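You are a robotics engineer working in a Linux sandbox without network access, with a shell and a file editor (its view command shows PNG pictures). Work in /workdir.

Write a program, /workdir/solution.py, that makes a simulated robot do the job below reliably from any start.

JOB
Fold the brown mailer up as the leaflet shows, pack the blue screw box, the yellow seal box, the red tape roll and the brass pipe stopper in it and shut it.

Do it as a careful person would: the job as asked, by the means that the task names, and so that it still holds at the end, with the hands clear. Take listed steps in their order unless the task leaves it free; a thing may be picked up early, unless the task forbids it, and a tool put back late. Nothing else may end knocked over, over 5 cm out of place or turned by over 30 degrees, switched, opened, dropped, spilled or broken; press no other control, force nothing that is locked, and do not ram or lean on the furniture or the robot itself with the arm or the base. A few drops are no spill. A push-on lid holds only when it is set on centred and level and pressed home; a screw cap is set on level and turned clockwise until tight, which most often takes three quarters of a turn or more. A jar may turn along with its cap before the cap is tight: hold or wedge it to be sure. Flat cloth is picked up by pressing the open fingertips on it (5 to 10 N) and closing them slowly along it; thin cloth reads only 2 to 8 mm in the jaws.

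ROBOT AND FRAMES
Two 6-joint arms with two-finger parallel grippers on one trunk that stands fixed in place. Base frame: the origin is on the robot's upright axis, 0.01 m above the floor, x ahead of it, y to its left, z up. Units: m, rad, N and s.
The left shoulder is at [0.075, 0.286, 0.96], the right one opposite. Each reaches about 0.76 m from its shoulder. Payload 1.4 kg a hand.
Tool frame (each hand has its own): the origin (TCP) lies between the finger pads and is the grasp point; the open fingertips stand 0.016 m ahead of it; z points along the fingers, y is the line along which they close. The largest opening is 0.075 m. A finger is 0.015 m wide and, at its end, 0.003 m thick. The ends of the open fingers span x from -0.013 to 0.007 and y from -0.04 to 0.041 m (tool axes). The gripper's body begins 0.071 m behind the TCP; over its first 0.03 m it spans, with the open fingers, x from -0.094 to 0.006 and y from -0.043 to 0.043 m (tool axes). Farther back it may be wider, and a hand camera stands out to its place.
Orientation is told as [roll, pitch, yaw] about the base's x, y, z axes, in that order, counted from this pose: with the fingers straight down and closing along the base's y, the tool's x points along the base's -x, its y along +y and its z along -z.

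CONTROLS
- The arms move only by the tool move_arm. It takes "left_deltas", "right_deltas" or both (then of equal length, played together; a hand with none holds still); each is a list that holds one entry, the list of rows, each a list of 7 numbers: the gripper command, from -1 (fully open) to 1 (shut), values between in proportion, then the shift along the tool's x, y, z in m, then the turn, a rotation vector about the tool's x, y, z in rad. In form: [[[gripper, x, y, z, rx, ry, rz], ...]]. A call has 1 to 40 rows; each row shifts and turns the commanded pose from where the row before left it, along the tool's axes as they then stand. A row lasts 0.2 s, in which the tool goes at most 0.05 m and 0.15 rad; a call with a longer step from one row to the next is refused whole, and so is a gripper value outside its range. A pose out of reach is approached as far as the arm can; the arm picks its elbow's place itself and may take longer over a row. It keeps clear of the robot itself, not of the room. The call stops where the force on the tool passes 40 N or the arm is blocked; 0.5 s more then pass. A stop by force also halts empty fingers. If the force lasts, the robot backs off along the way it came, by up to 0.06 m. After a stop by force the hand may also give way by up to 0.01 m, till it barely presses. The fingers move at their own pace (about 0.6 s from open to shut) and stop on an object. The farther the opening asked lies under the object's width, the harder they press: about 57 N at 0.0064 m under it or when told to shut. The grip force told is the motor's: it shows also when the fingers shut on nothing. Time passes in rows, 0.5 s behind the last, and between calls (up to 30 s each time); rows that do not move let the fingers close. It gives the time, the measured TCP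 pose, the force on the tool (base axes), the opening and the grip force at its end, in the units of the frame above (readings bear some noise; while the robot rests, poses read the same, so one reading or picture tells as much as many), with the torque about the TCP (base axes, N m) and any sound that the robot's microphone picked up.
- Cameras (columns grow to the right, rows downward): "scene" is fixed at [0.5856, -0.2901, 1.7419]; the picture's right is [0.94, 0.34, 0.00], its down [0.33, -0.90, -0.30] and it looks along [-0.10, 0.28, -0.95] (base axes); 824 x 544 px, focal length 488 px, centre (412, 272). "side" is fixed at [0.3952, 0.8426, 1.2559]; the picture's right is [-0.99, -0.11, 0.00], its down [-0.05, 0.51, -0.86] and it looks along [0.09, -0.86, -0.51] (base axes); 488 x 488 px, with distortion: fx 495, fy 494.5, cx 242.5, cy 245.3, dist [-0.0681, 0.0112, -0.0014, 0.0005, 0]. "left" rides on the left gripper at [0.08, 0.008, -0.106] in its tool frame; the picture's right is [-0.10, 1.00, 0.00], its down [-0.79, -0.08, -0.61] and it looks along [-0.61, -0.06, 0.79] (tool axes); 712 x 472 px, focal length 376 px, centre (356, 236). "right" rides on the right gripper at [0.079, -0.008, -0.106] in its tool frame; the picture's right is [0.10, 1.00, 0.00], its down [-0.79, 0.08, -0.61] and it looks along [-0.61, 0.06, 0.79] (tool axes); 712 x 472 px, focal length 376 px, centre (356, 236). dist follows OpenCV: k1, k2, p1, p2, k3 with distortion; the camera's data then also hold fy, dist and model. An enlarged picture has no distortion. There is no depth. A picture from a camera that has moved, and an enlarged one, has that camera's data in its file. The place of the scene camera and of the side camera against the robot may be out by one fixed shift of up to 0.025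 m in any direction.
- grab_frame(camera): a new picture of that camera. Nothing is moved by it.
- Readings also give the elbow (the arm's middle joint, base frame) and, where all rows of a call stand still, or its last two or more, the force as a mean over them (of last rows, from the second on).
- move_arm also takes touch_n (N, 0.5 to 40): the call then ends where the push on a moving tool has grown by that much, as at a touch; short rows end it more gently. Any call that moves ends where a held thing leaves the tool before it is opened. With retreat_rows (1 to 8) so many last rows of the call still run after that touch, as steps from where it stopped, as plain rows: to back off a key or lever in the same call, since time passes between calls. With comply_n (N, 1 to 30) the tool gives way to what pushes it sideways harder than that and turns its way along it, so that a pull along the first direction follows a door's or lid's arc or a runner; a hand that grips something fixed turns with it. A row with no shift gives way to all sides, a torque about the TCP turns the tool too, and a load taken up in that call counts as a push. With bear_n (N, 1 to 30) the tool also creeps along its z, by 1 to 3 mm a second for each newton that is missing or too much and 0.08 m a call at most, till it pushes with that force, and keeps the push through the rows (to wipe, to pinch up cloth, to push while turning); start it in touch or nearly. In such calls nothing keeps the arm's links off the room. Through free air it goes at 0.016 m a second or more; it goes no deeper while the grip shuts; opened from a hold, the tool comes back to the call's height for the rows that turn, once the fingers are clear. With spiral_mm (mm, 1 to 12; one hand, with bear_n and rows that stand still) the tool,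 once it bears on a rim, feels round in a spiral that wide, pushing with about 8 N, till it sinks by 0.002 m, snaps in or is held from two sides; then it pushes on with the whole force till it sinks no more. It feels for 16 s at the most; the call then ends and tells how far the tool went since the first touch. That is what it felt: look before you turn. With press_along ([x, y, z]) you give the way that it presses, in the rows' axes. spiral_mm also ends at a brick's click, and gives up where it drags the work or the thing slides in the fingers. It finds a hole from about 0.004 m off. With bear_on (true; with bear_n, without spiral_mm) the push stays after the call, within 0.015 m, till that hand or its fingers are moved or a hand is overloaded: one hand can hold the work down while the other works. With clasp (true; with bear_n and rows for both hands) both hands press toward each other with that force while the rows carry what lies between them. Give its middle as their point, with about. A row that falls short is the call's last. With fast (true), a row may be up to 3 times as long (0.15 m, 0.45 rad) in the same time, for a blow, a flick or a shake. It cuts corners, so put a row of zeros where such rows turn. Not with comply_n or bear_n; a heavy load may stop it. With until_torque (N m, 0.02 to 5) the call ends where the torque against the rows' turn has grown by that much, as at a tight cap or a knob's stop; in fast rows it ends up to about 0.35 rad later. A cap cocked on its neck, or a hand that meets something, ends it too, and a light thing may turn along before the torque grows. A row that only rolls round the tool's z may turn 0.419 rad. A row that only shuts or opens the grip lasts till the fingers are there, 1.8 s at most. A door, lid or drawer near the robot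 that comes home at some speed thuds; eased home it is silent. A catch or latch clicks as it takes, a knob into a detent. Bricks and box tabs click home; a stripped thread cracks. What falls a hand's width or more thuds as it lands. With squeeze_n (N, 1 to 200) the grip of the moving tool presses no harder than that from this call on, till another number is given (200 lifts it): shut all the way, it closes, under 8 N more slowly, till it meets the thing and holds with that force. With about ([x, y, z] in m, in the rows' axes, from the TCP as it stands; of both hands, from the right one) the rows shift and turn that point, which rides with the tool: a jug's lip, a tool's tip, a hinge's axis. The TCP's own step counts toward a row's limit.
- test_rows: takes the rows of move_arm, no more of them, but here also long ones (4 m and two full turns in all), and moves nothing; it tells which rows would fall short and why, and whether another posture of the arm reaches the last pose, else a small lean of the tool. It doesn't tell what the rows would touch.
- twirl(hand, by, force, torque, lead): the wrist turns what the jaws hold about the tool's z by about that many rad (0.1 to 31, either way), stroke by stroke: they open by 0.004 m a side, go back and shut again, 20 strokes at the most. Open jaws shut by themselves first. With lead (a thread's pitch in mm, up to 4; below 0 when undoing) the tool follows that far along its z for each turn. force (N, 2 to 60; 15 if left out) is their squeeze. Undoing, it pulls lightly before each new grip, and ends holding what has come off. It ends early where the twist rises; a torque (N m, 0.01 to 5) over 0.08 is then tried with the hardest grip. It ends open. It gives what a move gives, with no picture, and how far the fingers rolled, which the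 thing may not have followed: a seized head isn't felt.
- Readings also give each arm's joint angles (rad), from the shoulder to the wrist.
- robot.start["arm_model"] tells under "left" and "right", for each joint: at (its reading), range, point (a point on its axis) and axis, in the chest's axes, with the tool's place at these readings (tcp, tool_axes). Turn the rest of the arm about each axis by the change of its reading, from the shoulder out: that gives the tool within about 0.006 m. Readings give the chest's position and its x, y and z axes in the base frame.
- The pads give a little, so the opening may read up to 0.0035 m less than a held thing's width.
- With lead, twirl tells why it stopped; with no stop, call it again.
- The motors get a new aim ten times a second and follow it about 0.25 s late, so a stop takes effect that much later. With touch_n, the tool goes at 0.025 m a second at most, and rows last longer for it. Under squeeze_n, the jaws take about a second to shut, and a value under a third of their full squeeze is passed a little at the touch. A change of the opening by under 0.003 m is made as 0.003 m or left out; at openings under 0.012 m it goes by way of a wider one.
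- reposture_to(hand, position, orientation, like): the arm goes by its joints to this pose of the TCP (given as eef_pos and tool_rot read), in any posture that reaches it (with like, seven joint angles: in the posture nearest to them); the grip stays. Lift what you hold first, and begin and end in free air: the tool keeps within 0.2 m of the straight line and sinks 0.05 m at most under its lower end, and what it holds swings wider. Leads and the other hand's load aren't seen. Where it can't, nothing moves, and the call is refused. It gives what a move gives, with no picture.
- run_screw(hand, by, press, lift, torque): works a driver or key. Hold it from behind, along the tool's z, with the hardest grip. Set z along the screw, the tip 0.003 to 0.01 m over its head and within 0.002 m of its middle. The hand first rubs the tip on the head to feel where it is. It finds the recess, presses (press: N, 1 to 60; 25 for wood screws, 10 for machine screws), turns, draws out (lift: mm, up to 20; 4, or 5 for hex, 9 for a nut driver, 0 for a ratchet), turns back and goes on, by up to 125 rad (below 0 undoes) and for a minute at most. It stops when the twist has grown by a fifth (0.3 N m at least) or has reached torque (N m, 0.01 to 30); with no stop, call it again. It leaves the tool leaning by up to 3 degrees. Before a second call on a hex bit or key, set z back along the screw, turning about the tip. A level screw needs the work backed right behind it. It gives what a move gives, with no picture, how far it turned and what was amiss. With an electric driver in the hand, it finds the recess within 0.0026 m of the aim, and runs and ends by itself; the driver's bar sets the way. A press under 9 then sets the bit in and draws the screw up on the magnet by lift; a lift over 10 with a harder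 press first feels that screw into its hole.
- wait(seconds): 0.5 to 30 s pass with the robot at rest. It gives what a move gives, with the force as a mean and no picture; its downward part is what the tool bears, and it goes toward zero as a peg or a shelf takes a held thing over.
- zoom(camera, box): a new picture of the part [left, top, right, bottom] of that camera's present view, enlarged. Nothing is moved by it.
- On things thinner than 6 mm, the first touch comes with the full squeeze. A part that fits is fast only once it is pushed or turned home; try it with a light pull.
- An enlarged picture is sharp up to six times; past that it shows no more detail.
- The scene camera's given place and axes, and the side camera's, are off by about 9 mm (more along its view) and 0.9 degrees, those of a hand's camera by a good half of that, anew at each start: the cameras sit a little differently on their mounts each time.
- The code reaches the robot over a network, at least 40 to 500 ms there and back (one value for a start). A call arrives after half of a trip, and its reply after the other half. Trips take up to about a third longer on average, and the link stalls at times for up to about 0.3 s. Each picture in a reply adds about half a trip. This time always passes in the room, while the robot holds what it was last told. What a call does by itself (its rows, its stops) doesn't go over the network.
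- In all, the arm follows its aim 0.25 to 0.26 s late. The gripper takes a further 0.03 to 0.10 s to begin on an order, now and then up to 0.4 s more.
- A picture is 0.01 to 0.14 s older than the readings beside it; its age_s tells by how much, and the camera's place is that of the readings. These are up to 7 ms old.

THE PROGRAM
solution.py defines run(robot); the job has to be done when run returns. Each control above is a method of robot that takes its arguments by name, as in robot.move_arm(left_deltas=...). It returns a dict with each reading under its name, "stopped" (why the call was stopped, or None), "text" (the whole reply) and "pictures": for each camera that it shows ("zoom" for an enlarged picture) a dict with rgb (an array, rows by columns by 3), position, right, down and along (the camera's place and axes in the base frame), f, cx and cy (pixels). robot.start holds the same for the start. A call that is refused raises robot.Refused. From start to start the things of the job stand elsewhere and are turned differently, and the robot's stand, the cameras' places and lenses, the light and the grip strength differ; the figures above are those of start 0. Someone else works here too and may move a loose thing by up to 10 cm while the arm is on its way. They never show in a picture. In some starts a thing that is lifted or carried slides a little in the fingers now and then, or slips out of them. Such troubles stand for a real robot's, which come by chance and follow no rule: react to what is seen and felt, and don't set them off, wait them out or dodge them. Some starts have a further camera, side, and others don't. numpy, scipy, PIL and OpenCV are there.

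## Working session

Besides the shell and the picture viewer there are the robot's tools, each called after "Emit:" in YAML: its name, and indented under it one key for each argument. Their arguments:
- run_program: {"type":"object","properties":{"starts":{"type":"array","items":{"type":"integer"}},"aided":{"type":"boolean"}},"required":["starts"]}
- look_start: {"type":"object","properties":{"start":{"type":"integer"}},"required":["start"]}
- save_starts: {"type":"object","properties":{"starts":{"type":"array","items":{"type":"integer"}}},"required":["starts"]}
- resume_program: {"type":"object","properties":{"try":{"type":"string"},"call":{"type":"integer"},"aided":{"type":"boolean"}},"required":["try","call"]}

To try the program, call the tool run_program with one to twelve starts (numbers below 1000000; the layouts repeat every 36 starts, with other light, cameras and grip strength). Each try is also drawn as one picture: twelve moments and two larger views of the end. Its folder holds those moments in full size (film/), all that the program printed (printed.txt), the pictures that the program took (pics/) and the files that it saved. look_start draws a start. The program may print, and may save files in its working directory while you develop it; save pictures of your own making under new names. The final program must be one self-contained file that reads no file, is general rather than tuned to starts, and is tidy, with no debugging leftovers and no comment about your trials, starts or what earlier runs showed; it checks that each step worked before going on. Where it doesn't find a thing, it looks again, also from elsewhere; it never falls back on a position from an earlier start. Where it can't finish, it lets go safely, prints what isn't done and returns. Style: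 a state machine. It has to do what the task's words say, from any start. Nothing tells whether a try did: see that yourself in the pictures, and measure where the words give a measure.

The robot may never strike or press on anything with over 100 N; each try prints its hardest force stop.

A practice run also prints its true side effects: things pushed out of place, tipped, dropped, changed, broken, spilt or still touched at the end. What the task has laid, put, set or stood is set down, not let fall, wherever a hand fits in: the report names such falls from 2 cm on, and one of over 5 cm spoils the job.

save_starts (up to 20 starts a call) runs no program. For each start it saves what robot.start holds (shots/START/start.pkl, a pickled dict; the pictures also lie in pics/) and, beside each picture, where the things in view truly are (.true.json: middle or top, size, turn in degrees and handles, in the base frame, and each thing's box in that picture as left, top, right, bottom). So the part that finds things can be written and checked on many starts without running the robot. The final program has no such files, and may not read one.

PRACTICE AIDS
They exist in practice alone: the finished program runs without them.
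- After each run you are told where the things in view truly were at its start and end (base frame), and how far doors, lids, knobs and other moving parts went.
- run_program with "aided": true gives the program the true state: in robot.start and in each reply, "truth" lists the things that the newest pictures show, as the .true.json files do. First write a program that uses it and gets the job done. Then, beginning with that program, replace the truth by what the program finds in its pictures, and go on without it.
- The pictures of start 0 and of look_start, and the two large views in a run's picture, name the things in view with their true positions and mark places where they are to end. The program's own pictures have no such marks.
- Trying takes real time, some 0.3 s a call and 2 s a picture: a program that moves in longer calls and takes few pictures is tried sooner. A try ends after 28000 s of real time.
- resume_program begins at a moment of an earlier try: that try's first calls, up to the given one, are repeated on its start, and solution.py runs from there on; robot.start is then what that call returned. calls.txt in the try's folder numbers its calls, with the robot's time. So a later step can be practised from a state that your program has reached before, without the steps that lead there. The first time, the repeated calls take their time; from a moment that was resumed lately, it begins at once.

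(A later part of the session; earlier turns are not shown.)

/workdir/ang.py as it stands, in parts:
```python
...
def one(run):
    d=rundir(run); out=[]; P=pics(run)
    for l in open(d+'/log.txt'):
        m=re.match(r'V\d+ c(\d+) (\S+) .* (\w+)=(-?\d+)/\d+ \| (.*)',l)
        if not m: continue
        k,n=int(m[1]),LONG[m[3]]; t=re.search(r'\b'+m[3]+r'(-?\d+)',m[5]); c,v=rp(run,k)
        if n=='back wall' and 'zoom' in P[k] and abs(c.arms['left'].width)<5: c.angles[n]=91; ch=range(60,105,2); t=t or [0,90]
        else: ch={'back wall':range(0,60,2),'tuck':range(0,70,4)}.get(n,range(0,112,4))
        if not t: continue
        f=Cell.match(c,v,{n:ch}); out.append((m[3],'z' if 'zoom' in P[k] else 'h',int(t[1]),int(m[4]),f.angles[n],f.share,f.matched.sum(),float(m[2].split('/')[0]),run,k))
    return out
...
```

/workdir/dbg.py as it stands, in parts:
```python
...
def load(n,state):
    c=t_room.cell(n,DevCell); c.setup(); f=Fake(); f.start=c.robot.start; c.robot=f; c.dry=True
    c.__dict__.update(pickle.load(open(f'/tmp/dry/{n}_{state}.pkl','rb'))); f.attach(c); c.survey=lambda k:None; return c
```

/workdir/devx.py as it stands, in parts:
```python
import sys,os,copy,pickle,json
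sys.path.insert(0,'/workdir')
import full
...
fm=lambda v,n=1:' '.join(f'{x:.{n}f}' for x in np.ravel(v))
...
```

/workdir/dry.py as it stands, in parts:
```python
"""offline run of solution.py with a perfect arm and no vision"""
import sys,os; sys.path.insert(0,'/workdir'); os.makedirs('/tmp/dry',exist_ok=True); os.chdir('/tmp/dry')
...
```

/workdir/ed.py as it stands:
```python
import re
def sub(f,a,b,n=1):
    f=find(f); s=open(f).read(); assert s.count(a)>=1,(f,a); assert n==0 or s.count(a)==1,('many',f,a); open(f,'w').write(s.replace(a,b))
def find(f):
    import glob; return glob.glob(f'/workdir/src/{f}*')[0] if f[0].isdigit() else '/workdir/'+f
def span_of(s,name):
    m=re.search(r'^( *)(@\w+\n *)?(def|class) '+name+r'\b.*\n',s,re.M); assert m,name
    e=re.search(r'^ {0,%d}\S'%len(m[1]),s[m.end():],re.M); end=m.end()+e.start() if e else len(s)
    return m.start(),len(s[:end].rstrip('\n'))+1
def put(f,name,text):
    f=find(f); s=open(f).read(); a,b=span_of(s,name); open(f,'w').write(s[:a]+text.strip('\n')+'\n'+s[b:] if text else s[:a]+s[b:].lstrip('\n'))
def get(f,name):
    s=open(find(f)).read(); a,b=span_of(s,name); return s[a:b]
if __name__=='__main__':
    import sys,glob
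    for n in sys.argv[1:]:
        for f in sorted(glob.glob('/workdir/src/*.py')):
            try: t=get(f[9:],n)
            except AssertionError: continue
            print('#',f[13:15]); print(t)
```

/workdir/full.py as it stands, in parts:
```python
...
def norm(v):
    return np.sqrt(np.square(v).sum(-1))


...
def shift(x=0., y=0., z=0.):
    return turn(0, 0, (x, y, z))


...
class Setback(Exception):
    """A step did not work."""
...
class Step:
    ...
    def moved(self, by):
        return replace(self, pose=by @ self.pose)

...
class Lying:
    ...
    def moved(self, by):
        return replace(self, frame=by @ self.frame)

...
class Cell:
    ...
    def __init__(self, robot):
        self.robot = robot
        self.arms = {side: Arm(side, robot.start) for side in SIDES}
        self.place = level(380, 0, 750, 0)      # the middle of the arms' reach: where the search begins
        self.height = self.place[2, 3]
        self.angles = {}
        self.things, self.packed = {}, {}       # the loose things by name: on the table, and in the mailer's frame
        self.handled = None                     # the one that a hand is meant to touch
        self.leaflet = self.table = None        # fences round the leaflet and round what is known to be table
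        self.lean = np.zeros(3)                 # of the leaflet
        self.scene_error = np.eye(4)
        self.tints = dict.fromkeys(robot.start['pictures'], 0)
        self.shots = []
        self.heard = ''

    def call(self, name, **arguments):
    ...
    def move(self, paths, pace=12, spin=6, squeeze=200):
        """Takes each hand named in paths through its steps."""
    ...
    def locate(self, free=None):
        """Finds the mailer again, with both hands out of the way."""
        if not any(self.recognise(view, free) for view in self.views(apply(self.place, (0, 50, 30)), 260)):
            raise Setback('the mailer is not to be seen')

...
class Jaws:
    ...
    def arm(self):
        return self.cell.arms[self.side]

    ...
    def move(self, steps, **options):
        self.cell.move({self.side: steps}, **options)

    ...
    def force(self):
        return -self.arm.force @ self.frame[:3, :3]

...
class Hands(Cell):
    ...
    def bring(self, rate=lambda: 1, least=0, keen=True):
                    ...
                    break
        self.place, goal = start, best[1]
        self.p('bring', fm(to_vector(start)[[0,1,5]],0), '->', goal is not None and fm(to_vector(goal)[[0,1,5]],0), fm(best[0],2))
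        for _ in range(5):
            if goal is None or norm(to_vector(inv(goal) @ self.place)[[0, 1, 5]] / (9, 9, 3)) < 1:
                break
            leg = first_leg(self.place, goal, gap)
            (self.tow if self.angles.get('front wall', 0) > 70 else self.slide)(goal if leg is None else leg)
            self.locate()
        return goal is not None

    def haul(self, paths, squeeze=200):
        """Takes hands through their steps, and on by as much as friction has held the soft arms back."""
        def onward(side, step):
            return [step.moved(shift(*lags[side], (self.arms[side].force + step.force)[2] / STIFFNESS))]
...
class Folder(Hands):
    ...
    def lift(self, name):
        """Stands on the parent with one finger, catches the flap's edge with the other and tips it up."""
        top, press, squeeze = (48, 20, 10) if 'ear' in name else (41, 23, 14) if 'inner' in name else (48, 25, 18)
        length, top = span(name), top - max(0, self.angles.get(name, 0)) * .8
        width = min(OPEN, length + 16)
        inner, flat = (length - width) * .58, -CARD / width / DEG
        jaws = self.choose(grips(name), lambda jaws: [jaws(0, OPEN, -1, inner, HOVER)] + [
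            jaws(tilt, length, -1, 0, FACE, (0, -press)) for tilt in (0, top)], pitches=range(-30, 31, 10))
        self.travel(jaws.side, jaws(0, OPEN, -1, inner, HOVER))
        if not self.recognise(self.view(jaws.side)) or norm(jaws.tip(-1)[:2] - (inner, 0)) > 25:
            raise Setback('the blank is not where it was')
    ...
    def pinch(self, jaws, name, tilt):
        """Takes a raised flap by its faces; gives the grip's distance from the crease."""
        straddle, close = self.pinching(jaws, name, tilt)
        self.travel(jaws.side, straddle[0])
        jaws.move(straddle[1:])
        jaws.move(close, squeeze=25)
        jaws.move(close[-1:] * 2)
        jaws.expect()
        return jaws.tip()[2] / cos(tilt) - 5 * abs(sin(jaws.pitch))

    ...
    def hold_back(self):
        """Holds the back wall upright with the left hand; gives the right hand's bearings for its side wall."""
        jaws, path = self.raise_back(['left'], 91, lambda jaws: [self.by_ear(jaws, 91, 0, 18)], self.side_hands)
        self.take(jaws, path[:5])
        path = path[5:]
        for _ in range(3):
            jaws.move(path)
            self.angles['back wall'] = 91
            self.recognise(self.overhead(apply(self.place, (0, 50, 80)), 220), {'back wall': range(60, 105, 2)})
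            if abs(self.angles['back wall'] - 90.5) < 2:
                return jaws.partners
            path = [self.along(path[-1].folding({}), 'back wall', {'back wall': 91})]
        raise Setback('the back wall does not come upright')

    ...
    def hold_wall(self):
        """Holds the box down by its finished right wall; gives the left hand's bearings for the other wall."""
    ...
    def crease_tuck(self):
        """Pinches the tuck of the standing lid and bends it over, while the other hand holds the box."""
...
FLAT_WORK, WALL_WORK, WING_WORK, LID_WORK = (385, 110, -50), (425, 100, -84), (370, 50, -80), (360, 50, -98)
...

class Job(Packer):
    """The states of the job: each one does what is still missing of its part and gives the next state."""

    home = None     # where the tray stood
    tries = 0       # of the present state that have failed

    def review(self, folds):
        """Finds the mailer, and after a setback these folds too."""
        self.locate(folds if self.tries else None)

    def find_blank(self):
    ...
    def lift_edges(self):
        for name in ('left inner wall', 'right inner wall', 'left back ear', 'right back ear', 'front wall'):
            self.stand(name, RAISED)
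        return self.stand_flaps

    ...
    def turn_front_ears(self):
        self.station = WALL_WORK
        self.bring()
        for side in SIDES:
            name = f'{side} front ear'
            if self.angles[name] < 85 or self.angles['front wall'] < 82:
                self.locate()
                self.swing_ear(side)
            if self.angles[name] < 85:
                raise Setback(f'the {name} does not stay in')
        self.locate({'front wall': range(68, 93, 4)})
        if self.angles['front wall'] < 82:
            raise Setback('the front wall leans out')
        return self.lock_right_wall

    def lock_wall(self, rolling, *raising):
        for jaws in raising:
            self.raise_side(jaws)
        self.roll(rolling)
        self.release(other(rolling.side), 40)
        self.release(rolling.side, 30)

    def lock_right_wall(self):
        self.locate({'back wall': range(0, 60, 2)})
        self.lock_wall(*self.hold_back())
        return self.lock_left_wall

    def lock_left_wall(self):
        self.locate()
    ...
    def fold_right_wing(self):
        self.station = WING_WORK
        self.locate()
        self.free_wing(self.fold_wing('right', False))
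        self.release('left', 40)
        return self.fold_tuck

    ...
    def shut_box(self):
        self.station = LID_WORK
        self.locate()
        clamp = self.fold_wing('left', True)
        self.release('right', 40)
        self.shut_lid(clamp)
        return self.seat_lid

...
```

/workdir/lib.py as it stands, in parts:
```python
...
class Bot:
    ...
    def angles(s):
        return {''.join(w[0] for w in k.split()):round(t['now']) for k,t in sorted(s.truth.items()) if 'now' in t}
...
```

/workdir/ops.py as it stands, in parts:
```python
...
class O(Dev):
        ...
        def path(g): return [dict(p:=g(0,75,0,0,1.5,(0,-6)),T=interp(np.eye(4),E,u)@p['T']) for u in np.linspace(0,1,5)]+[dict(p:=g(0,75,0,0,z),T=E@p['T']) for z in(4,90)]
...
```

```bash
cd /workdir && cat > /tmp/f1.py <<'E'
import sys,glob,re; sys.path.insert(0,'/workdir')
from devx import *
for d in sorted(glob.glob('/workdir/runs/09[2-9]_*')):
    try: st=pickle.load(open(d+'/st.pkl','rb'))
    except Exception: continue
    log=open(d+'/log.txt').read()
    out=[]
    for m in re.finditer(r'V\d+ c(\d+) .* (fw|liw|riw|lbe|rbe)=(\d+)',log[:log.find('stand_flaps')]):
        c=int(m[1])
        for k in (c-3,c-2):
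            s=pickle.loads(st[k]); a=max(s['arms'].values(),key=lambda a:norm(a.force))
            if k==c-3: t=f"{m[2]}{m[3]} {a.side[0]} "+fm(a.force@s['place'][:3,:3],0)
        if norm(a.force)>5: out.append(t)
    print(d[-11:],' | '.join(out))
    mx=[]
    for k in sorted(st):
        s=pickle.loads(st[k])
        for a in s['arms'].values():
            if norm(a.force)>31: mx.append(f'{k}{a.side[0]}:{norm(a.force):.0f}')
    print('     ',*mx)
E
python3 /tmp/f1.py; cat src/20_arm.py
```

```text
092_start20 
     
093_start39 
     
093_start41 liw7 l 0 -1 22
     
093_start48 liw23 l -4 -1 24 | riw24 r 1 1 27 | lbe22 l -2 -1 20 | rbe20 l 8 3 18 | fw24 l -0 -5 27
      278l:32 279l:32 280l:32 283l:31
093_start53 liw24 l -2 -0 27 | riw21 r 2 2 26 | lbe22 l -2 2 20 | rbe3 l 1 1 18 | rbe28 l 0 -0 23 | fw23 l 0 -2 27
      46l:36
094_start37 
     
094_start39 liw17 l -2 -2 25 | riw23 r -0 2 27 | lbe22 l -6 -0 18 | rbe26 l 2 1 22 | fw24 l 1 -2 31
      155l:31
094_start40 
     
094_start41 liw5 l 0 -2 15 | liw27 l -1 1 24 | riw24 r -1 0 29 | lbe22 l -4 0 19 | rbe26 l 5 2 20 | fw25 l 1 -3 29
      99l:32 112r:32
094_start64 liw24 l -5 -3 23 | riw24 r 1 -1 30 | lbe21 l -2 1 22 | rbe27 l -2 2 25 | fw23 l 2 1 31
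      171l:31 388l:31
094_start66 liw16 l -3 -0 23 | liw0 l 3 -2 16
     
095_start37 liw21 l -6 -3 17 | riw25 r 2 1 30 | lbe25 l -2 -0 22 | rbe21 l 5 2 19 | fw24 l 0 -2 30
     
095_start40 liw24 l -3 -0 25 | riw23 l 1 1 28 | lbe26 l -3 0 21 | rbe26 l 2 2 24 | fw24 l -1 -4 25
     
095_start52 liw23 l -1 -1 24 | riw17 r -0 -0 30 | lbe22 l -1 -1 24 | rbe21 l 7 2 18
     
095_start66 liw17 l -3 -1 18 | riw21 l 10 1 19 | lbe21 l -6 -2 20 | rbe25 l 5 2 21 | fw30 l 0 -5 26
      370l:32
# ---------------------------------------------------------------- arms

SIDES = ('left', 'right')
OPEN = 75
TIP = np.array([0, 0, 17.2])
PALM = np.array([7, 0, -66.])
SERVO = np.array([250, 300, 200, 12.8, 12.8, 10.2])         # N m / rad
STRAIN = .31        # rad; a joint that gives way much farther counts as blocked
STIFFNESS = 3.5     # N / mm of a hand that presses straight down
FLEX = np.array([.04, .04, .04, .35, .45, .4]) * DEG        # behind the motors, per N m
PLAY = np.array([.1, .1, .15, .2, .2, .2]) * DEG
MASSES = [(1, 1.47, (0, 0, 130)), (2, .98, (120, 0, 55)), (3, .47, (60, 0, 50)),
          (4, .4, (35, 0, 0)), (5, .75, (5, 0, 75))]
TRUNK = [((-200, -432, 790), (166, 432, 882)), ((-140, -40, 0), (5, 40, 2000))]
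FINGER = np.array([(1, 1, 12, 3), (3, 3, -4, 4), (-17, 3, -4, 4), (0, 6, -22, 6), (-33, 6, -22, 6),
                   (-2, 8, -40, 8), (-25, 8, -40, 8), (-49, 8, -40, 8), (-5, 11, -58, 11),
                   (-45, 11, -58, 11), (-85, 11, -62, 11), (-3, 13, -76, 12), (-45, 13, -76, 12),
                   (-87, 13, -76, 12)], float)
ENDS, BLADES = 3, 17      # so many of an arm's balls, the first ones, cover its load and fingertips, and its blades
CAMERA = 53             # the number of the ball that covers its camera


@dataclass
class Step:
    """Where the tool shall truly be, and the force that it shall exert with its point `at`."""
    pose: np.ndarray
    width: float
    force: np.ndarray = field(default_factory=lambda: np.zeros(3))
    at: np.ndarray = field(default_factory=lambda: TIP)
    angles: dict = field(default_factory=dict)      # the folds that have changed by this step
    place: np.ndarray = None                        # where the mailer has been drawn to by then

    def moved(self, by):
        return replace(self, pose=by @ self.pose)

    def back(self, distance, width):
        return replace(self, pose=self.pose @ shift(z=-distance), width=width, force=np.zeros(3))

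    def folding(self, angles):
        return replace(self, angles=angles)


def rod(a, b, radius, count):
    return np.c_[np.linspace(a, b, count), np.full(count, radius)]


WRIST = np.r_[rod((-44, 0, -105), (-44, 0, -170), 30, 4), rod((0, 0, -125), (60, 0, -125), 8, 4), [(89, 0, -118, 24)]]
LIMBS = [(3, rod((74, 0, 45), (74, 0, 85), 32, 3)), (3, rod((0, 0, 0), (40, 0, 50), 38, 3)),
         (2, rod((10, 0, 60), (215, 0, 60), 35, 7)), (1, rod((0, 0, 90), (0, 0, 264), 42, 5))]


def hand_balls(width, load=0):
    half = np.r_[FINGER + [0, width / 2, 0, 0], [(x, y, -76, 12) for x in (-3, -30, -60, -87) for y in (10, 32)]]
    return np.r_[[(0, 0, 6, load)], np.stack([half, half * [1, -1, 1, 1]], 1).reshape(-1, 4), WRIST]


def carried(frames, point):
    return (frames[..., :3, :3] @ np.asarray(point, float)[..., None])[..., 0] + frames[..., :3, 3]


class Arm:
    """Kinematics, give and calibration of one arm; all of it works on stacks of poses too."""

    def __init__(self, side, start):
        self.side = side
        self.sign = 1 if side == 'left' else -1
        self.shoulder = np.array([60, 300 * self.sign, 960.])
        self.low, self.high = np.delete(start['arm_model'][side]['range'], 2, 0).T
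        self.offset, self.flex, self.tip = np.zeros(6), FLEX, TIP
        self.note(start)
        self.mount = inv(self.read) @ camera_pose(start['pictures'][side])
        self.drawn_mount = self.mount.copy()
        self.order, self.opening, self.squeeze = self.read, self.width, 200
        self.load = 0       # radius of the thing that the hand carries

    def note(self, reply):
        def reading(name):
            return np.array(reply[f'{self.side}_{name}'])
        self.read = shift(*reading('eef_pos') * 1000)
        self.read[:3, :3] = Rotation.from_euler('xyz', reading('tool_rot')).as_matrix() * [-1, 1, -1]
        self.force, self.torque = reading('ft_force'), reading('wrist_torque')
        self.width = float(reading('width')) * 1000

    def links(self, q):
        s, q = self.sign, np.moveaxis(q, -1, 0)
        out = [turn(2, -s * q[0], self.shoulder)]
        for step in (turn(1, q[1], (20, 0, 0)), turn(1, q[2] - np.pi / 2, (0, 0, 264)),
                     turn(1, q[3], (245, 0, 60)), turn(2, s * (q[4] - np.pi / 2), (74, 0, 0)),
                     turn(1, np.pi / 2) @ turn(2, -s * q[5]), shift(44, 0, 166.3)):
            out.append(out[-1] @ step)
        return out

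    def tool(self, q):
        return self.links(q)[-1]

    def joints(self, pose):
        s, x, z = self.sign, pose[..., :3, 0], pose[..., :3, 2]
        wrist = pose[..., :3, 3] - 44 * x - 166.3 * z - self.shoulder
        outward = unit(wrist * [1, 1, 0])
        across = cross(Z, outward)
        lean = np.clip(dot(z, across), -1, 1)
        link = unit(z - lean[..., None] * across)
        under = cross(across, link)
        far, high = dot(wrist - 74 * link, outward) - 20, (wrist - 74 * link)[..., 2]
        upper, fore = 264, np.hypot(245, 60)
        bend = np.arccos(np.clip((far ** 2 + high ** 2 - upper ** 2 - fore ** 2) / (2 * upper * fore), -1, 1))
        second = np.arctan2(far, high) - np.arctan2(fore * np.sin(bend), upper + fore * np.cos(bend))
        third = bend + np.arctan2(60, 245)
        return np.stack([-s * np.arctan2(outward[..., 1], outward[..., 0]), second, third,
                         np.arctan2(-link[..., 2], dot(link, outward)) - second - third + np.pi / 2,
                         np.pi / 2 + s * np.arcsin(lean),
                         -s * np.arctan2(dot(cross(under, x), z), dot(under, x))], -1)

    def leeway(self, q):
        """How far, in rad, the joints are from their stops and the elbow from being stretched."""
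        return np.minimum(np.minimum(q - self.low, self.high - q).min(-1), q[..., 2] - .5)

    def torques(self, links, point, force, torque=(0, 0, 0)):
        s = self.sign
        lines = [(2, -s), (1, 1), (1, 1), (1, 1), (2, s), (2, -s)]
        return np.stack([k * dot(link[..., :3, i], cross(point - link[..., :3, 3], force) / 1000 + torque)
                         for link, (i, k) in zip(links, lines)], -1)

    def sag(self, q, load=0.):
        """What the joints truly stand at beyond their readings."""
        links = self.links(q)
        for k, mass, centre in MASSES:
            load = load + self.torques(links, carried(links[k], centre), -9.81 * mass * Z) * (np.arange(6) <= k)
        return self.offset + self.flex * load + PLAY * np.tanh(load / .2)

    def pose(self, loaded=True):
        """The tool's true pose by the last readings."""
        q = self.joints(self.read)
        load = self.torques(self.links(q), self.read[:3, 3], self.force, self.torque)
        return self.tool(q + self.sag(q, load * loaded))

    def aim(self, steps):
        """For each step the true joint angles, and those that have to be ordered for it."""
        poses = np.array([step.pose for step in steps])
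        q = self.joints(poses)
        load = self.torques(self.links(q), carried(poses, [step.at for step in steps]),
                            -np.array([step.force for step in steps]))
        load /= np.maximum(1, abs(load / SERVO).max(-1, keepdims=True) / STRAIN)
        return q, q - self.sag(q, load) - load / SERVO

    def balls(self, q, width):
        """Centres and radii of balls that cover the arm, from the fingertips up."""
        parts, links = [(6, hand_balls(width, self.load)), *LIMBS], self.links(q)
        return (np.concatenate([carried(links[k][..., None, :, :], part[:, :3]) for k, part in parts], -2),
                np.concatenate([part[:, 3] for _, part in parts]))
```

```bash
cd /workdir && cp -r src src_v12 && python3 - <<'E'
from ed import *
sub('90',"""        self.locate()
        self.crease_tuck()
        self.locate({'tuck': range(0, 70, 4)})
        if self.angles['tuck'] < 30:
            raise Setback('the tuck does not stay bent')
""","""        self.locate()
        self.crease_tuck()
""")
sub('70',"else (48, 25, 18)","else (48, 23, 18)")
sub('70',"""{'back wall': range(60, 105, 2)})
            if abs(self.angles['back wall'] - 90.5) < 2:
                return jaws.partners
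""","""{'back wall': range(76, 101, 2)})
            if abs(self.angles['back wall'] - 90.5) < 2:
                return jaws.partners
            self.angles['back wall'] = np.clip(self.angles['back wall'], 85, 97)
""")
sub('70',"""        jaws.move(straddle[1:])
        jaws.move(close, squeeze=25)
""","""        jaws.move(straddle[1:])
        close = [step.moved(shift(z=np.clip(jaws.arm.force[2] / 5 - 1, 0, 3))) for step in close]     # off the table
        jaws.move(close, squeeze=25)
""")
sub('70',"""        self.heard = ''
        jaws.move(path[1:], pace=6, spin=3)""","""        if self.angles[f'{side} outer wall'] < 80:
            self.heard = ''
        jaws.move(path[1:], pace=6, spin=3)""")
put('90','lock_right_wall','''
    def lock_right_wall(self):
        self.locate({'back wall': range(0, 93 if self.tries else 60, 2), **(side_folds('right') if self.tries else {})})
        self.lock_wall(*self.hold_back())
        return self.lock_left_wall
''')
sub('90',"""        self.locate()
        self.lock_wall(*self.hold_wall())""","""        self.review(side_folds('left'))
        self.lock_wall(*self.hold_wall())""")
sub('90',"""

class Job(Packer):""",'''

def side_folds(side):
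    return {f'{side} outer wall': range(0, 93, 3), f'{side} inner wall': range(0, 150, 5)}


class Job(Packer):''')
sub('90',"""        self.station = WING_WORK
        self.locate()
""","""        self.station = WING_WORK
        self.review({'right wing': range(0, 112, 4)})
""")
sub('90',"""        self.station = LID_WORK
        self.locate()
""","""        self.station = LID_WORK
        self.review({'lid': range(0, 60, 4), 'left wing': range(0, 112, 4)})
""")
E
cat > build.py <<'E'
import glob,sys,re
s='\n\n'.join(open(f).read().strip('\n')+'\n' for f in sorted(glob.glob('/workdir/src/*.py')))
open('/workdir/full.py','w').write(s)
if 'final' in sys.argv:
    s=re.sub(r'^ *(self\.p\(|self\.see\(|view\.score).*\n','',s,flags=re.M)
    compile(s,'solution.py','exec'); open('/workdir/solution.py','w').write(s)
E
cat src/40_vision.py | sed -n 60,200p; cat src/30_mailer.py | sed -n 1,75p
```

```text
        hue = (np.arctan2(self.fresh, self.warm) / DEG - hues[0]) % 360
        mask = ((hue < hues[1] - hues[0]) & (np.hypot(self.fresh, self.warm - .15) > .5)).astype(np.uint8)
        return cv2.morphologyEx(cv2.morphologyEx(mask, cv2.MORPH_OPEN, disc(3)), cv2.MORPH_CLOSE, disc(5))

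    def hide_balls(self, centres, radii):
        for pixel, depth, radius in zip(*self.project(centres), radii):
            if depth > radius + 20:
                cv2.circle(self.seen, pixel.astype(int).tolist(), int(self.focal[0] * (radius + 14) / depth), 0, -1)

    def hide_box(self, corners):
        ends = (np.array(corners) - self.pose[:3, 3])[:, None, None] / self.rays(self.pixels())
        self.seen[np.maximum(ends.min(0).max(-1), 0) < ends.max(0).min(-1)] = 0

    def hide_hand(self, tool, width):
        blade = [(7, -1, 17), (-6, -1, 17), (7, 4, 17), (-6, 4, 17),
                 (7, -1, -66), (-80, -1, -66), (7, 26, -66), (-80, 26, -66)]
        body = list(product((9, -99), (-max(44, width / 2 + 26), max(44, width / 2 + 26)), (-63, -110)))
        for corners in [(np.array(blade) + [0, width / 2, 0]) * [1, k, 1] for k in (1, -1)] + [body]:
            hull = cv2.convexHull(self.project(apply(tool, corners))[0].astype(np.int32))
            cv2.fillPoly(self.seen, [hull], 0)
            cv2.polylines(self.seen, [hull], True, 0, 9)


def find_apex(view, near):
    """The pixel of the fingertip that points up the picture near this one."""
    left, top = int(near[0]) - 36, int(near[1]) - 36
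    patch = cv2.GaussianBlur(view.rgb[top:top + 84, left:left + 72, 0].astype(np.float32), (0, 0), .6)
    patch = cv2.resize(patch, None, fx=4, fy=4, interpolation=cv2.INTER_CUBIC)
    dark, bright = np.percentile(patch[-40:], 10), np.median(patch[:120])
    limit = dark + .4 * (bright - dark)
    for _ in range(3):
        labels, _ = ndimage.label(cv2.morphologyEx((patch < limit).astype(np.uint8), cv2.MORPH_OPEN,
                                                   cv2.getStructuringElement(cv2.MORPH_ELLIPSE, (13, 13))))
        counts = np.bincount(labels[-1], minlength=2)[1:]
        rows, columns = np.nonzero(labels == counts.argmax() + 1)
        if not counts.any() or rows.min() < 8:
            return None
        end = rows.min()
        crown = columns[rows < end + 14]
        middle = int(crown.mean())
        dark = np.median(patch[rows, columns][rows < end + 50])
        bright = np.median(patch[max(0, end - 24):end - 6, max(0, middle - 24):middle + 24])
        limit = (dark + bright) / 2
    if bright < 1.5 * dark or np.ptp(crown) > 44:
        return None
    return np.array([left + (crown.mean() + .5) / 4, top + np.sort(rows)[12] / 4])


def find_camera_place(view, mount):
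    """Where on the tool the hand's camera sits, by the tips of the open fingers."""
    tips = np.array([(6, -OPEN / 2 - 1.5, 15.5), (6, OPEN / 2 + 1.5, 15.5)])
    pixels = [find_apex(view, near) for near in view.project(tips, mount)[0]]
    if any(pixel is None for pixel in pixels):
        return None
    rays = view.rays(pixels) @ view.pose[:3, :3] @ mount[:3, :3].T
    lengths = np.linalg.lstsq(np.c_[-rays[0], rays[1]], tips[1] - tips[0], rcond=None)[0]
    return (tips - rays * lengths[:, None]).mean(0)


class Rims:
    """The rims of the mailer that a view should show: outlines, and cut edges in front of card."""

    def __init__(self, view, place, angles, only=None):
        frames, eye = place @ panel_frames(angles), view.pose[:3, 3]
        index = np.flatnonzero(np.isin(EDGE_PANEL, only)) if only else np.arange(len(EDGE_PANEL))
        own = frames[EDGE_PANEL[index]]
        middle, face = carried(own, EDGE_POINT[index]), own[:, :3, 2]
        out = carried(own, EDGE_OUT[index]) - own[:, :3, 3]
        raised = middle[:, 2] > place[2, 3] + 6
        bare = EDGE_CUT[index] & raised & (dot(out, unit(eye - middle)) > .3)
        lift = np.sign(dot(face, eye - middle)) * CARD / 2 * ~bare
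        points = middle + face * lift[:, None]
        pixel, depth = view.project(points)
        normal = unit((view.project(points + cross(face, out))[0] - pixel)[:, ::-1] * [-1, 1])
        normal *= np.sign(dot(normal, view.project(points + out)[0] - pixel))[:, None]
        shown = (depth > 30) & (view.sample(view.seen, pixel) > .9) & (first_hit(frames, eye, points) > 1 - 5 / depth)
        beside = normal * np.clip(2 * view.focal[0] / np.maximum(depth, 1), 2, 5)[:, None]
        outer, inner = (np.isfinite(first_hit(frames, eye, eye + view.rays(pixel + k * beside))) for k in (1, -2))
        outline = inner & ~outer
        keep = shown & (outline | bare)
        self.panel, self.flat = EDGE_PANEL[index][keep], (EDGE_POINT[index] + lift[:, None] * Z)[keep]
        self.pixel, self.normal, self.outline, self.depth = pixel[keep], normal[keep], outline[keep], depth[keep]
        crowd = np.exp(-(cdist(self.pixel, self.pixel) * self.depth / view.focal[0]) ** 2 / 8).sum(1)
        self.worth = np.minimum(1, 1.7 / crowd)         # points that fall together count as one

    def search(self, view, reach):
        """For each rim point how many pixels outward the picture shows it, and how clearly."""
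        blur = max(1., reach / 10)
        steps = np.arange(-reach - 3 * blur - 4, reach + 3 * blur + 4.1, .5)
        line = self.pixel[:, None] + self.normal[:, None] * steps[:, None]
        beside = 1.5 * self.normal[:, None, ::-1] * [-1, 1]

        def profile(image, sigma, order=0):
            values = sum(view.sample(image, line + k * beside) for k in (-1, 0, 1)) / 3
            return ndimage.gaussian_filter1d(values, 2 * sigma, 1, order) * (5 * sigma) ** order
        step = np.clip(-profile(view.card, blur + 1, 1), 0, 1)
        sharp = -profile(view.brown, blur, 1) / np.maximum(profile(view.brown, blur).max(1, keepdims=True), 8)
        groove = profile(view.light, max(blur, 2), 2) * profile(view.card, 5) * .8
        score = np.where(self.outline[:, None], np.minimum(3 * step, 1) * sharp, groove)
        score *= (profile(view.seen, blur + 1) > .97) * (abs(steps) <= reach)
        rows, best = np.arange(len(score)), (score * (1 - .4 * (steps / reach) ** 2)).argmax(1)
        before, peak, after = (score[rows, best + k] for k in (-1, 0, 1))
        fine = np.clip(.25 * (before - after) / np.minimum(before - 2 * peak + after, -1e-6), -.5, .5)
        return steps[best] + fine, peak * (before > 0) * (after > 0)


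def find_mailer(view, place, angles, reach, turns):
    """The mailer's rough place on the table, up to reach away and turned by one of the turns."""
    cell, half = 3, 120
    span = np.arange(-half - reach // cell, half + reach // cell + 1) * cell
    ground = apply(place, np.stack([*np.meshgrid(span, span), np.zeros((len(span),) * 2)], -1))
    pixels, depth = view.project(ground)
    shown = (np.clip(4 * view.sample(view.card, pixels) - 2, -1, 1) * view.sample(view.seen, pixels) * (depth > 30))
    inner = ground[reach // cell:, reach // cell:][:2 * half + 1, :2 * half + 1]
    shape = np.isfinite(first_hit(place @ panel_frames(angles), view.pose[:3, 3], inner.reshape(-1, 3)))
    shape = shape.reshape(inner.shape[:2]).astype(np.float32)
    found = []
    for angle in turns:
        turned = cv2.warpAffine(shape, cv2.getRotationMatrix2D((half, half), -float(angle), 1), shape.shape)
        scores = cv2.matchTemplate(shown.astype(np.float32), turned, cv2.TM_CCORR)
        away = span[half:len(span) - half]
        scores -= .5 * np.hypot(*np.meshgrid(away, away)) + abs(angle)
        row, column = np.unravel_index(scores.argmax(), scores.shape)
        found.append((scores.max(), away[column], away[row], 0, angle))
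    return place @ level(*max(found)[1:])


def find_angle(view, place, angles, name, choices):
    """Of the choices, the fold angle at which the picture shows most of the rims that move with it."""
    def score(angle):
        rims = Rims(view, place, {**angles, name: angle}, [NAMES.index(PANELS[name].parent), *family(name)])
        return dot(np.minimum(rims.search(view, 5)[1], .6) - .15, rims.worth) if len(rims.panel) else 0
    return max(choices, key=score)


@dataclass
class Fit:
    place: np.ndarray
    angles: dict
    matched: np.ndarray     # rim points of each panel that the picture shows where they should be
    share: float            # of all rim points that it should show
# ---------------------------------------------------------------- the mailer
# Its frame lies in the middle of the base: x toward the right wall, y toward the lid, z up.

CARD = 2.8
SIGN = {'left': -1, 'right': 1}


@dataclass
class Panel:
    parent: str
    pivot: tuple        # a point on the crease
    outward: tuple      # from the crease across the panel, as the blank lies flat
    outline: list       # counterclockwise


def mirrored(outline):
    return [(-x, y) for x, y in reversed(outline)]


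def cut_panels():
    def whole(half):
        return half + mirrored(half)
    panels = {
        'base': Panel('', (0, 0), (0, 1), whole([(93.2, -56.5), (93.2, 56.5)])),
        'front wall': Panel('base', (0, -56.5), (0, -1),
                            whole([(4, -110.8), (8, -113.5), (11, -120.7), (90, -120.7), (90, -56.5)])),
        'back wall': Panel('base', (0, 56.5), (0, 1), whole([(90, 56.5), (90, 121.5)])),
        'lid': Panel('back wall', (0, 121.5), (0, 1), whole([(82, 121.5), (82, 231.3)])),
        'tuck': Panel('lid', (0, 231.3), (0, 1),
                      whole([(77.3, 231.3), (77.3, 269), (75.7, 277), (71.4, 283.4), (65, 287.8), (57, 289.3)]))}
    ear = [(90, 59.5), (138, 59.5), (142, 63.5), (142, 102.7), (117.8, 116.8), (90, 118.7)]
    right = {
        'front ear': ('front wall', (90, -80), [(x, -y) for x, y in reversed(ear)]),
        'back ear': ('back wall', (90, 80), ear),
        'outer wall': ('base', (93.2, 0),
                       [(93.2, -56.5), (97, -57.7), (158.2, -57.7), (158.2, 57.7), (97, 57.7), (93.2, 56.5)]),
        'wall top': ('{} outer wall', (158.2, 0), [(158.2, -53.7), (165.2, -53.5), (165.2, 53.5), (158.2, 53.7)]),
        'inner wall': ('{} wall top', (165.2, 0), [(165.2, -53.5), (227, -50.7), (227, 50.7), (165.2, 53.5)]),
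        'wing': ('lid', (82, 187), [(82, 123.7), (91, 125), (100, 128.5), (109.5, 135), (119, 144),
                                    (128.5, 156), (137.7, 170.5), (137.7, 204.5), (82, 224)])}
    for (side, k), (name, (parent, (x, y), outline)) in product(SIGN.items(), right.items()):
        panels[f'{side} {name}'] = Panel(parent.format(side), (k * x, y), (k, 0),
                                         outline if k > 0 else mirrored(outline))
    return panels


PANELS = cut_panels()
NAMES = list(PANELS)
SLOTS = [[(x, y), (x, y + 23.6), (x + 4.7, y + 23.6), (x + 4.7, y)] for x in (-88.7, 84) for y in (-41.3, 17.7)]


def draw_plan():
    """The number of the panel at each half millimetre of the flat blank, or -1."""
    plan = np.full((1200, 1200), -1, np.int16)
    for number, outline in [*enumerate(panel.outline for panel in PANELS.values()), *product([-1], SLOTS)]:
        cv2.fillPoly(plan, [np.round(np.array(outline) * 2 + 600).astype(np.int32)], number)
    return plan


PLAN = draw_plan()


def panel_at(points):
    column, row = np.moveaxis(np.clip(np.round(points[..., :2] * 2 + 600), 0, 1199).astype(int), -1, 0)
    return PLAN[row, column]


def sample_edges():
    """Points along the rims of all panels: panel number, place, outward direction, cut or crease."""
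    rows = []
    for number, outline in [*enumerate(panel.outline for panel in PANELS.values()), *product([0], SLOTS)]:
        corners = np.c_[outline, np.zeros(len(outline))]
        for a, b in zip(corners, np.roll(corners, -1, 0)):
            along = unit(b - a)
            if norm(b - a) > 8:
```

```bash
cd /workdir && python3 - <<'E'
from ed import *
put('90','lock_right_wall','''
    def lock_right_wall(self):
        self.review({'back wall': range(0, 93, 2), **side_folds('right')})
        self.lock_wall(*self.hold_back())
        return self.lock_left_wall
''')
sub('90',"self.locate({'front wall': range(68, 93, 4)})","self.locate({'front wall': range(68, 93, 4), 'back wall': range(24, 60, 2)})")
E
./fr 4; cat src/80_packing.py
```

```text
# ---------------------------------------------------------------- packing

STOWAGE = np.array([(-60, -46), (60, 51)])      # the part of the base that the wings and the tuck leave free
FAR = 565       # up to here from its shoulder, a hand takes a thing however it is turned
GENTLY = 15
ASKEW = 28      # a thing that is let go at less than this angle settles on its foot
# x, y and heading of the box about which each hand reaches into it best
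PACKING = {'right': (375, 90, -96), 'left': (375, 220, -45)}


@dataclass
class Errand:
    """How a thing gets into the box: the jaws that take it, where it will lie, and the steps that set it there."""
    ease: float
    askew: float = 0
    jaws: Jaws = None
    packed: Lying = None
    steps: list = ()


def grip_height(thing):
    return max(0, thing.size[2] / 2 - 10)


class Packer(Folder):
    """Takes the goods from the tray into the box."""

    def extent(self, jaws, thing):
        """The size of a thing between these jaws, across them and upward."""
        return thing.size if thing.rounding else abs((inv(jaws.frame) @ thing.frame)[:3, :3]) @ thing.size

    def taking(self, jaws, thing):
        """The steps that come down over a thing and straddle it."""
        width = min(OPEN, self.extent(jaws, thing)[0] + 17)
        steps = [jaws(0, width, 0, 0, grip_height(thing) + up, y=3) for up in (45, 0)]
        return [steps[0].back(50, width), *steps]

    def stowed(self, size, rounding):
        """Where a thing lies as far in a back corner of the box as it and the fingers beside it have room."""
        thing = Lying(shift(z=FACE), size, rounding)
        fingers = list(product((-size[0] / 2 - 6, size[0] / 2 + 6), (-10, 0, 10), [0]))
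        points = np.r_[thing.outline()[::3], thing.outline()[::9] / 2, fingers]
        spots = np.array(list(product(*np.linspace(STOWAGE[0] + size[:2] / 2, STOWAGE[1] - size[:2] / 2, 21).T, [0])))
        gaps = np.min([packed.beside(spots[:, None] + points).min(1) for packed in self.packed.values()], 0, initial=8)
        return thing.moved(shift(*spots[np.argmax(100 * gaps + abs(spots[:, 0]) + 1.1 * spots[:, 1])]))

    def setting(self, side, packed, lean):
        """The steps that set a thing down which was taken at this lean, and how far it is then from level."""
        x, y, _ = packed.frame[:3, 3]
        jaws, size = Jaws(self, side, packed.frame, -1, np.interp(y, (-24, 33), (18, 45))), packed.size     # under the lid
        tilt = np.sign(x) * np.interp(abs(x) + size[0] / 2, (48, 66), (0, 11))      # away from the side wall
        low = grip_height(packed) + dot(size[:2], abs(sin(np.array([tilt, jaws.pitch - lean])))) / 2 - 1
        return ([jaws(tilt, size[0] + 10, 0, 0, z, y=back) for z, back in ((105, -20), (80, 0), (low + 12, 0), (low, 0))],
                abs(jaws.pitch - lean))

    def errand(self, name, sides=SIDES):
        """The most comfortable way to take a thing and to set it into the box, and of those the most nearly level one."""
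        thing, self.handled, errands = self.things[name], name, [Errand(-1)]
        stowed = cache(lambda *size: self.stowed(np.array(size), thing.rounding))
        for side in sides:
            outward = heading(axes(X, thing.frame[:3, 3] - self.arms[side].shoulder, Z)) - heading(thing.frame)
            yaws = outward + np.arange(0, 360, 30) if thing.rounding else range(0, 360, 90)
            for jaws in self.options([inv(self.place) @ thing.frame @ turn(2, yaw * DEG) for yaw in yaws],
                                     lambda jaws: self.taking(jaws, thing), [side], (14, 22, 30, 38), [-1], first=ENDS)[:6]:
                if jaws.ease >= 0:
                    packed = stowed(*self.extent(jaws, thing).round())
                    steps, askew = self.setting(side, packed, jaws.pitch)
                    errands.append(Errand(min(jaws.ease, self.ease(side, steps), (ASKEW - askew) / 50),
                                          askew, jaws, packed, steps))
        self.handled = None
        return max(errands, key=lambda errand: min(errand.ease, 2 * EASY) - errand.askew / 1000)

    def with_tray_at(self, place):
        """The loose things as they lie once the tray has been drawn to this place."""
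        tray = self.things[TRAY]
        return {name: thing.moved(place @ inv(tray.frame)) if tray.beside(thing.frame[:3, 3]) < 0 else thing
                for name, thing in self.things.items()}

    def tray_hand(self, goal):
        """The best hand, and its steps, to draw the tray to the goal by its rim."""
        tray, things = self.things[TRAY], self.things
        frames = [tray.frame @ turn(2, k * np.pi / 2) @ shift(tray.size[k % 2] / 2 - 1.5, part * tray.size[1 - k % 2])
                  for k, part in product(range(4), (-.35, 0, .35))]
        frames = [inv(self.place) @ frame for frame in frames
                  if all(thing.beside(frame[:3, 3]) > 20 for thing in things.values() if thing is not tray)]
        self.things = {}
        jaws, path = self.towing(frames, tray.frame, goal, (90, 8, 24), False)
        self.things = things
        return jaws, path

    def draw_tray(self, goal):
        jaws, path = self.tray_hand(goal)
        self.p('tray', fm(self.things[TRAY].frame[:2,3],0), '->', fm(goal[:2,3],0), jaws.side, jaws.pitch, fm(jaws.ease,2))
        if jaws.ease < 0:
            raise Setback('no hand can draw the tray')
        self.draw(jaws, path, 25)
        self.things = self.with_tray_at(goal)
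        if not self.search(TRAY) or norm(self.things[TRAY].frame[:2, 3] - goal[:2, 3]) > 20:
            raise Setback('the tray did not come along')

    def fetch_tray(self):
        """Draws the tray near enough for a hand to take the goods on it, and moves the box out of the way of that."""
        def gap(place):
            points = apply(place @ inv(tray.frame), tray.outline())
            return min(OVERHANG - 5 - outside(self.table, points).max(),
                       np.inf if self.leaflet is None else outside(self.leaflet, points).min() - 40)

        def near(place):
            return all(norm((self.with_tray_at(place)[name].frame[:3, 3] - self.arms[side].shoulder)[:2]) < FAR
                       for name in goods)

        def rate():
            low = apply(self.place, self.rims()[self.rims()[:, 2] < 50])
            ease = min(tray.moved(between(tray.frame, goal, part) @ inv(tray.frame)).beside(low).min()
                       for part in np.linspace(0, 1, 5)) / 100 - .1
            self.things, self.packed = self.with_tray_at(goal), dict(packed)
            for name in goods:
                if ease >= 0:
                    errand = self.errand(name, [side])
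                    ease, self.packed[name] = min(ease, errand.ease), errand.packed
                    del self.things[name]
            self.things, self.packed = things, packed
            return ease if ease < 0 or near(tray.frame) else min(ease, self.tray_hand(goal)[0].ease)
        things, packed, tray = self.things, self.packed, self.things[TRAY]
        goods = [name for name in GOODS if name in things and tray.beside(things[name].frame[:3, 3]) < 0]
        for side, self.station in PACKING.items():
            for goal in free_places(tray.frame, tray.frame, gap, 3, fits=near):
                if rate() > TIGHT or self.bring(rate, TIGHT / 2, False):
                    if not near(tray.frame):
                        self.draw_tray(goal)
                    return
        raise Setback('there is no place for the tray within reach')

    def lay(self, jaws, path):
        """Carries what the hand holds down these steps, lets go of it and comes back."""
        held = jaws.arm.width
        self.travel(jaws.side, replace(path[0], width=0), GENTLY)
        jaws.expect(held, 6)
        jaws.move([replace(step, width=0) for step in path[1:]], pace=10, squeeze=GENTLY)
        jaws.expect(held, 6)
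        jaws.arm.load = 0
        jaws.move(path[-1:] * 3 + path[::-1])

    def pack(self, name):
        """Takes a thing, after a last look at it by the hand's camera, and sets it down in the box."""
        errand = self.within_reach(lambda: self.errand(name))
        jaws, side, arm, before = errand.jaws, errand.jaws.side, errand.jaws.arm, self.things[name]
        self.park(other(side))
        if not self.hover(side, before.frame[:3, 3], 100):
            self.travel(side, replace(self.taking(jaws, before)[0], width=OPEN))
        thing = find_thing(self.view(side), KINDS[name], self.floor(name)) or self.search(name) and self.things[name]
        if not thing or norm(thing.frame[:3, 3] - before.frame[:3, 3]) > 20:
            raise Setback(f'the {name} is not where it was')
        turned = 0 if thing.rounding else (heading(thing.frame) - heading(jaws.frame) + 45) % 90 - 45
        jaws.local = inv(self.place) @ level(*thing.frame[:3, 3], heading(jaws.frame) + turned)
        size, path = self.extent(jaws, thing), self.taking(jaws, thing)
        self.travel(side, path[1])
        jaws.move([replace(path[2], force=-3 * Z)] * 2)
        jaws.move([replace(path[2], width=0)], squeeze=GENTLY)
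        self.p('grip', name, side, jaws.pitch, fm(size[:2],0), fm(arm.width), fm(jaws.tip()), fm(jaws.force()[2],0), 'd', fm(thing.frame[:3, 3] - before.frame[:3, 3],0))
        jaws.expect(size[0], 9)
        arm.load = norm(size[:2]) / 2
        try:
            jaws.move([replace(step, width=0) for step in path[::-1]], squeeze=GENTLY)
            self.lay(jaws, errand.steps)
        except Setback:
            if arm.load and arm.width > 10:
                self.lay(jaws, path)
            else:
                self.things[name] = thing.moved(shift(*(arm.pose() - thing.frame)[:2, 3]))
            raise
        self.see(f'set {to_vector(errand.packed.frame)[[0,1,5]]} {errand.askew:.0f}', cam=side)
        self.packed[name] = errand.packed
        del self.things[name]

    def settle(self, name):
        """Packs a thing, unless it has slipped into the box and lies well there, or out of sight or reach."""
        seen, thing = self.search(name), self.things.get(name)
        if thing and self.inside(thing.frame[:3, 3]):
            packed = thing.moved(inv(self.place))
            if not seen or box_distance(packed.outline()[:, :2], *STOWAGE).max() < 5 or self.errand(name).ease < TIGHT:
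                self.packed[name] = packed
                del self.things[name]
                return
        if not seen:
            raise Setback(f'the {name} is not to be seen')
        self.pack(name)
```

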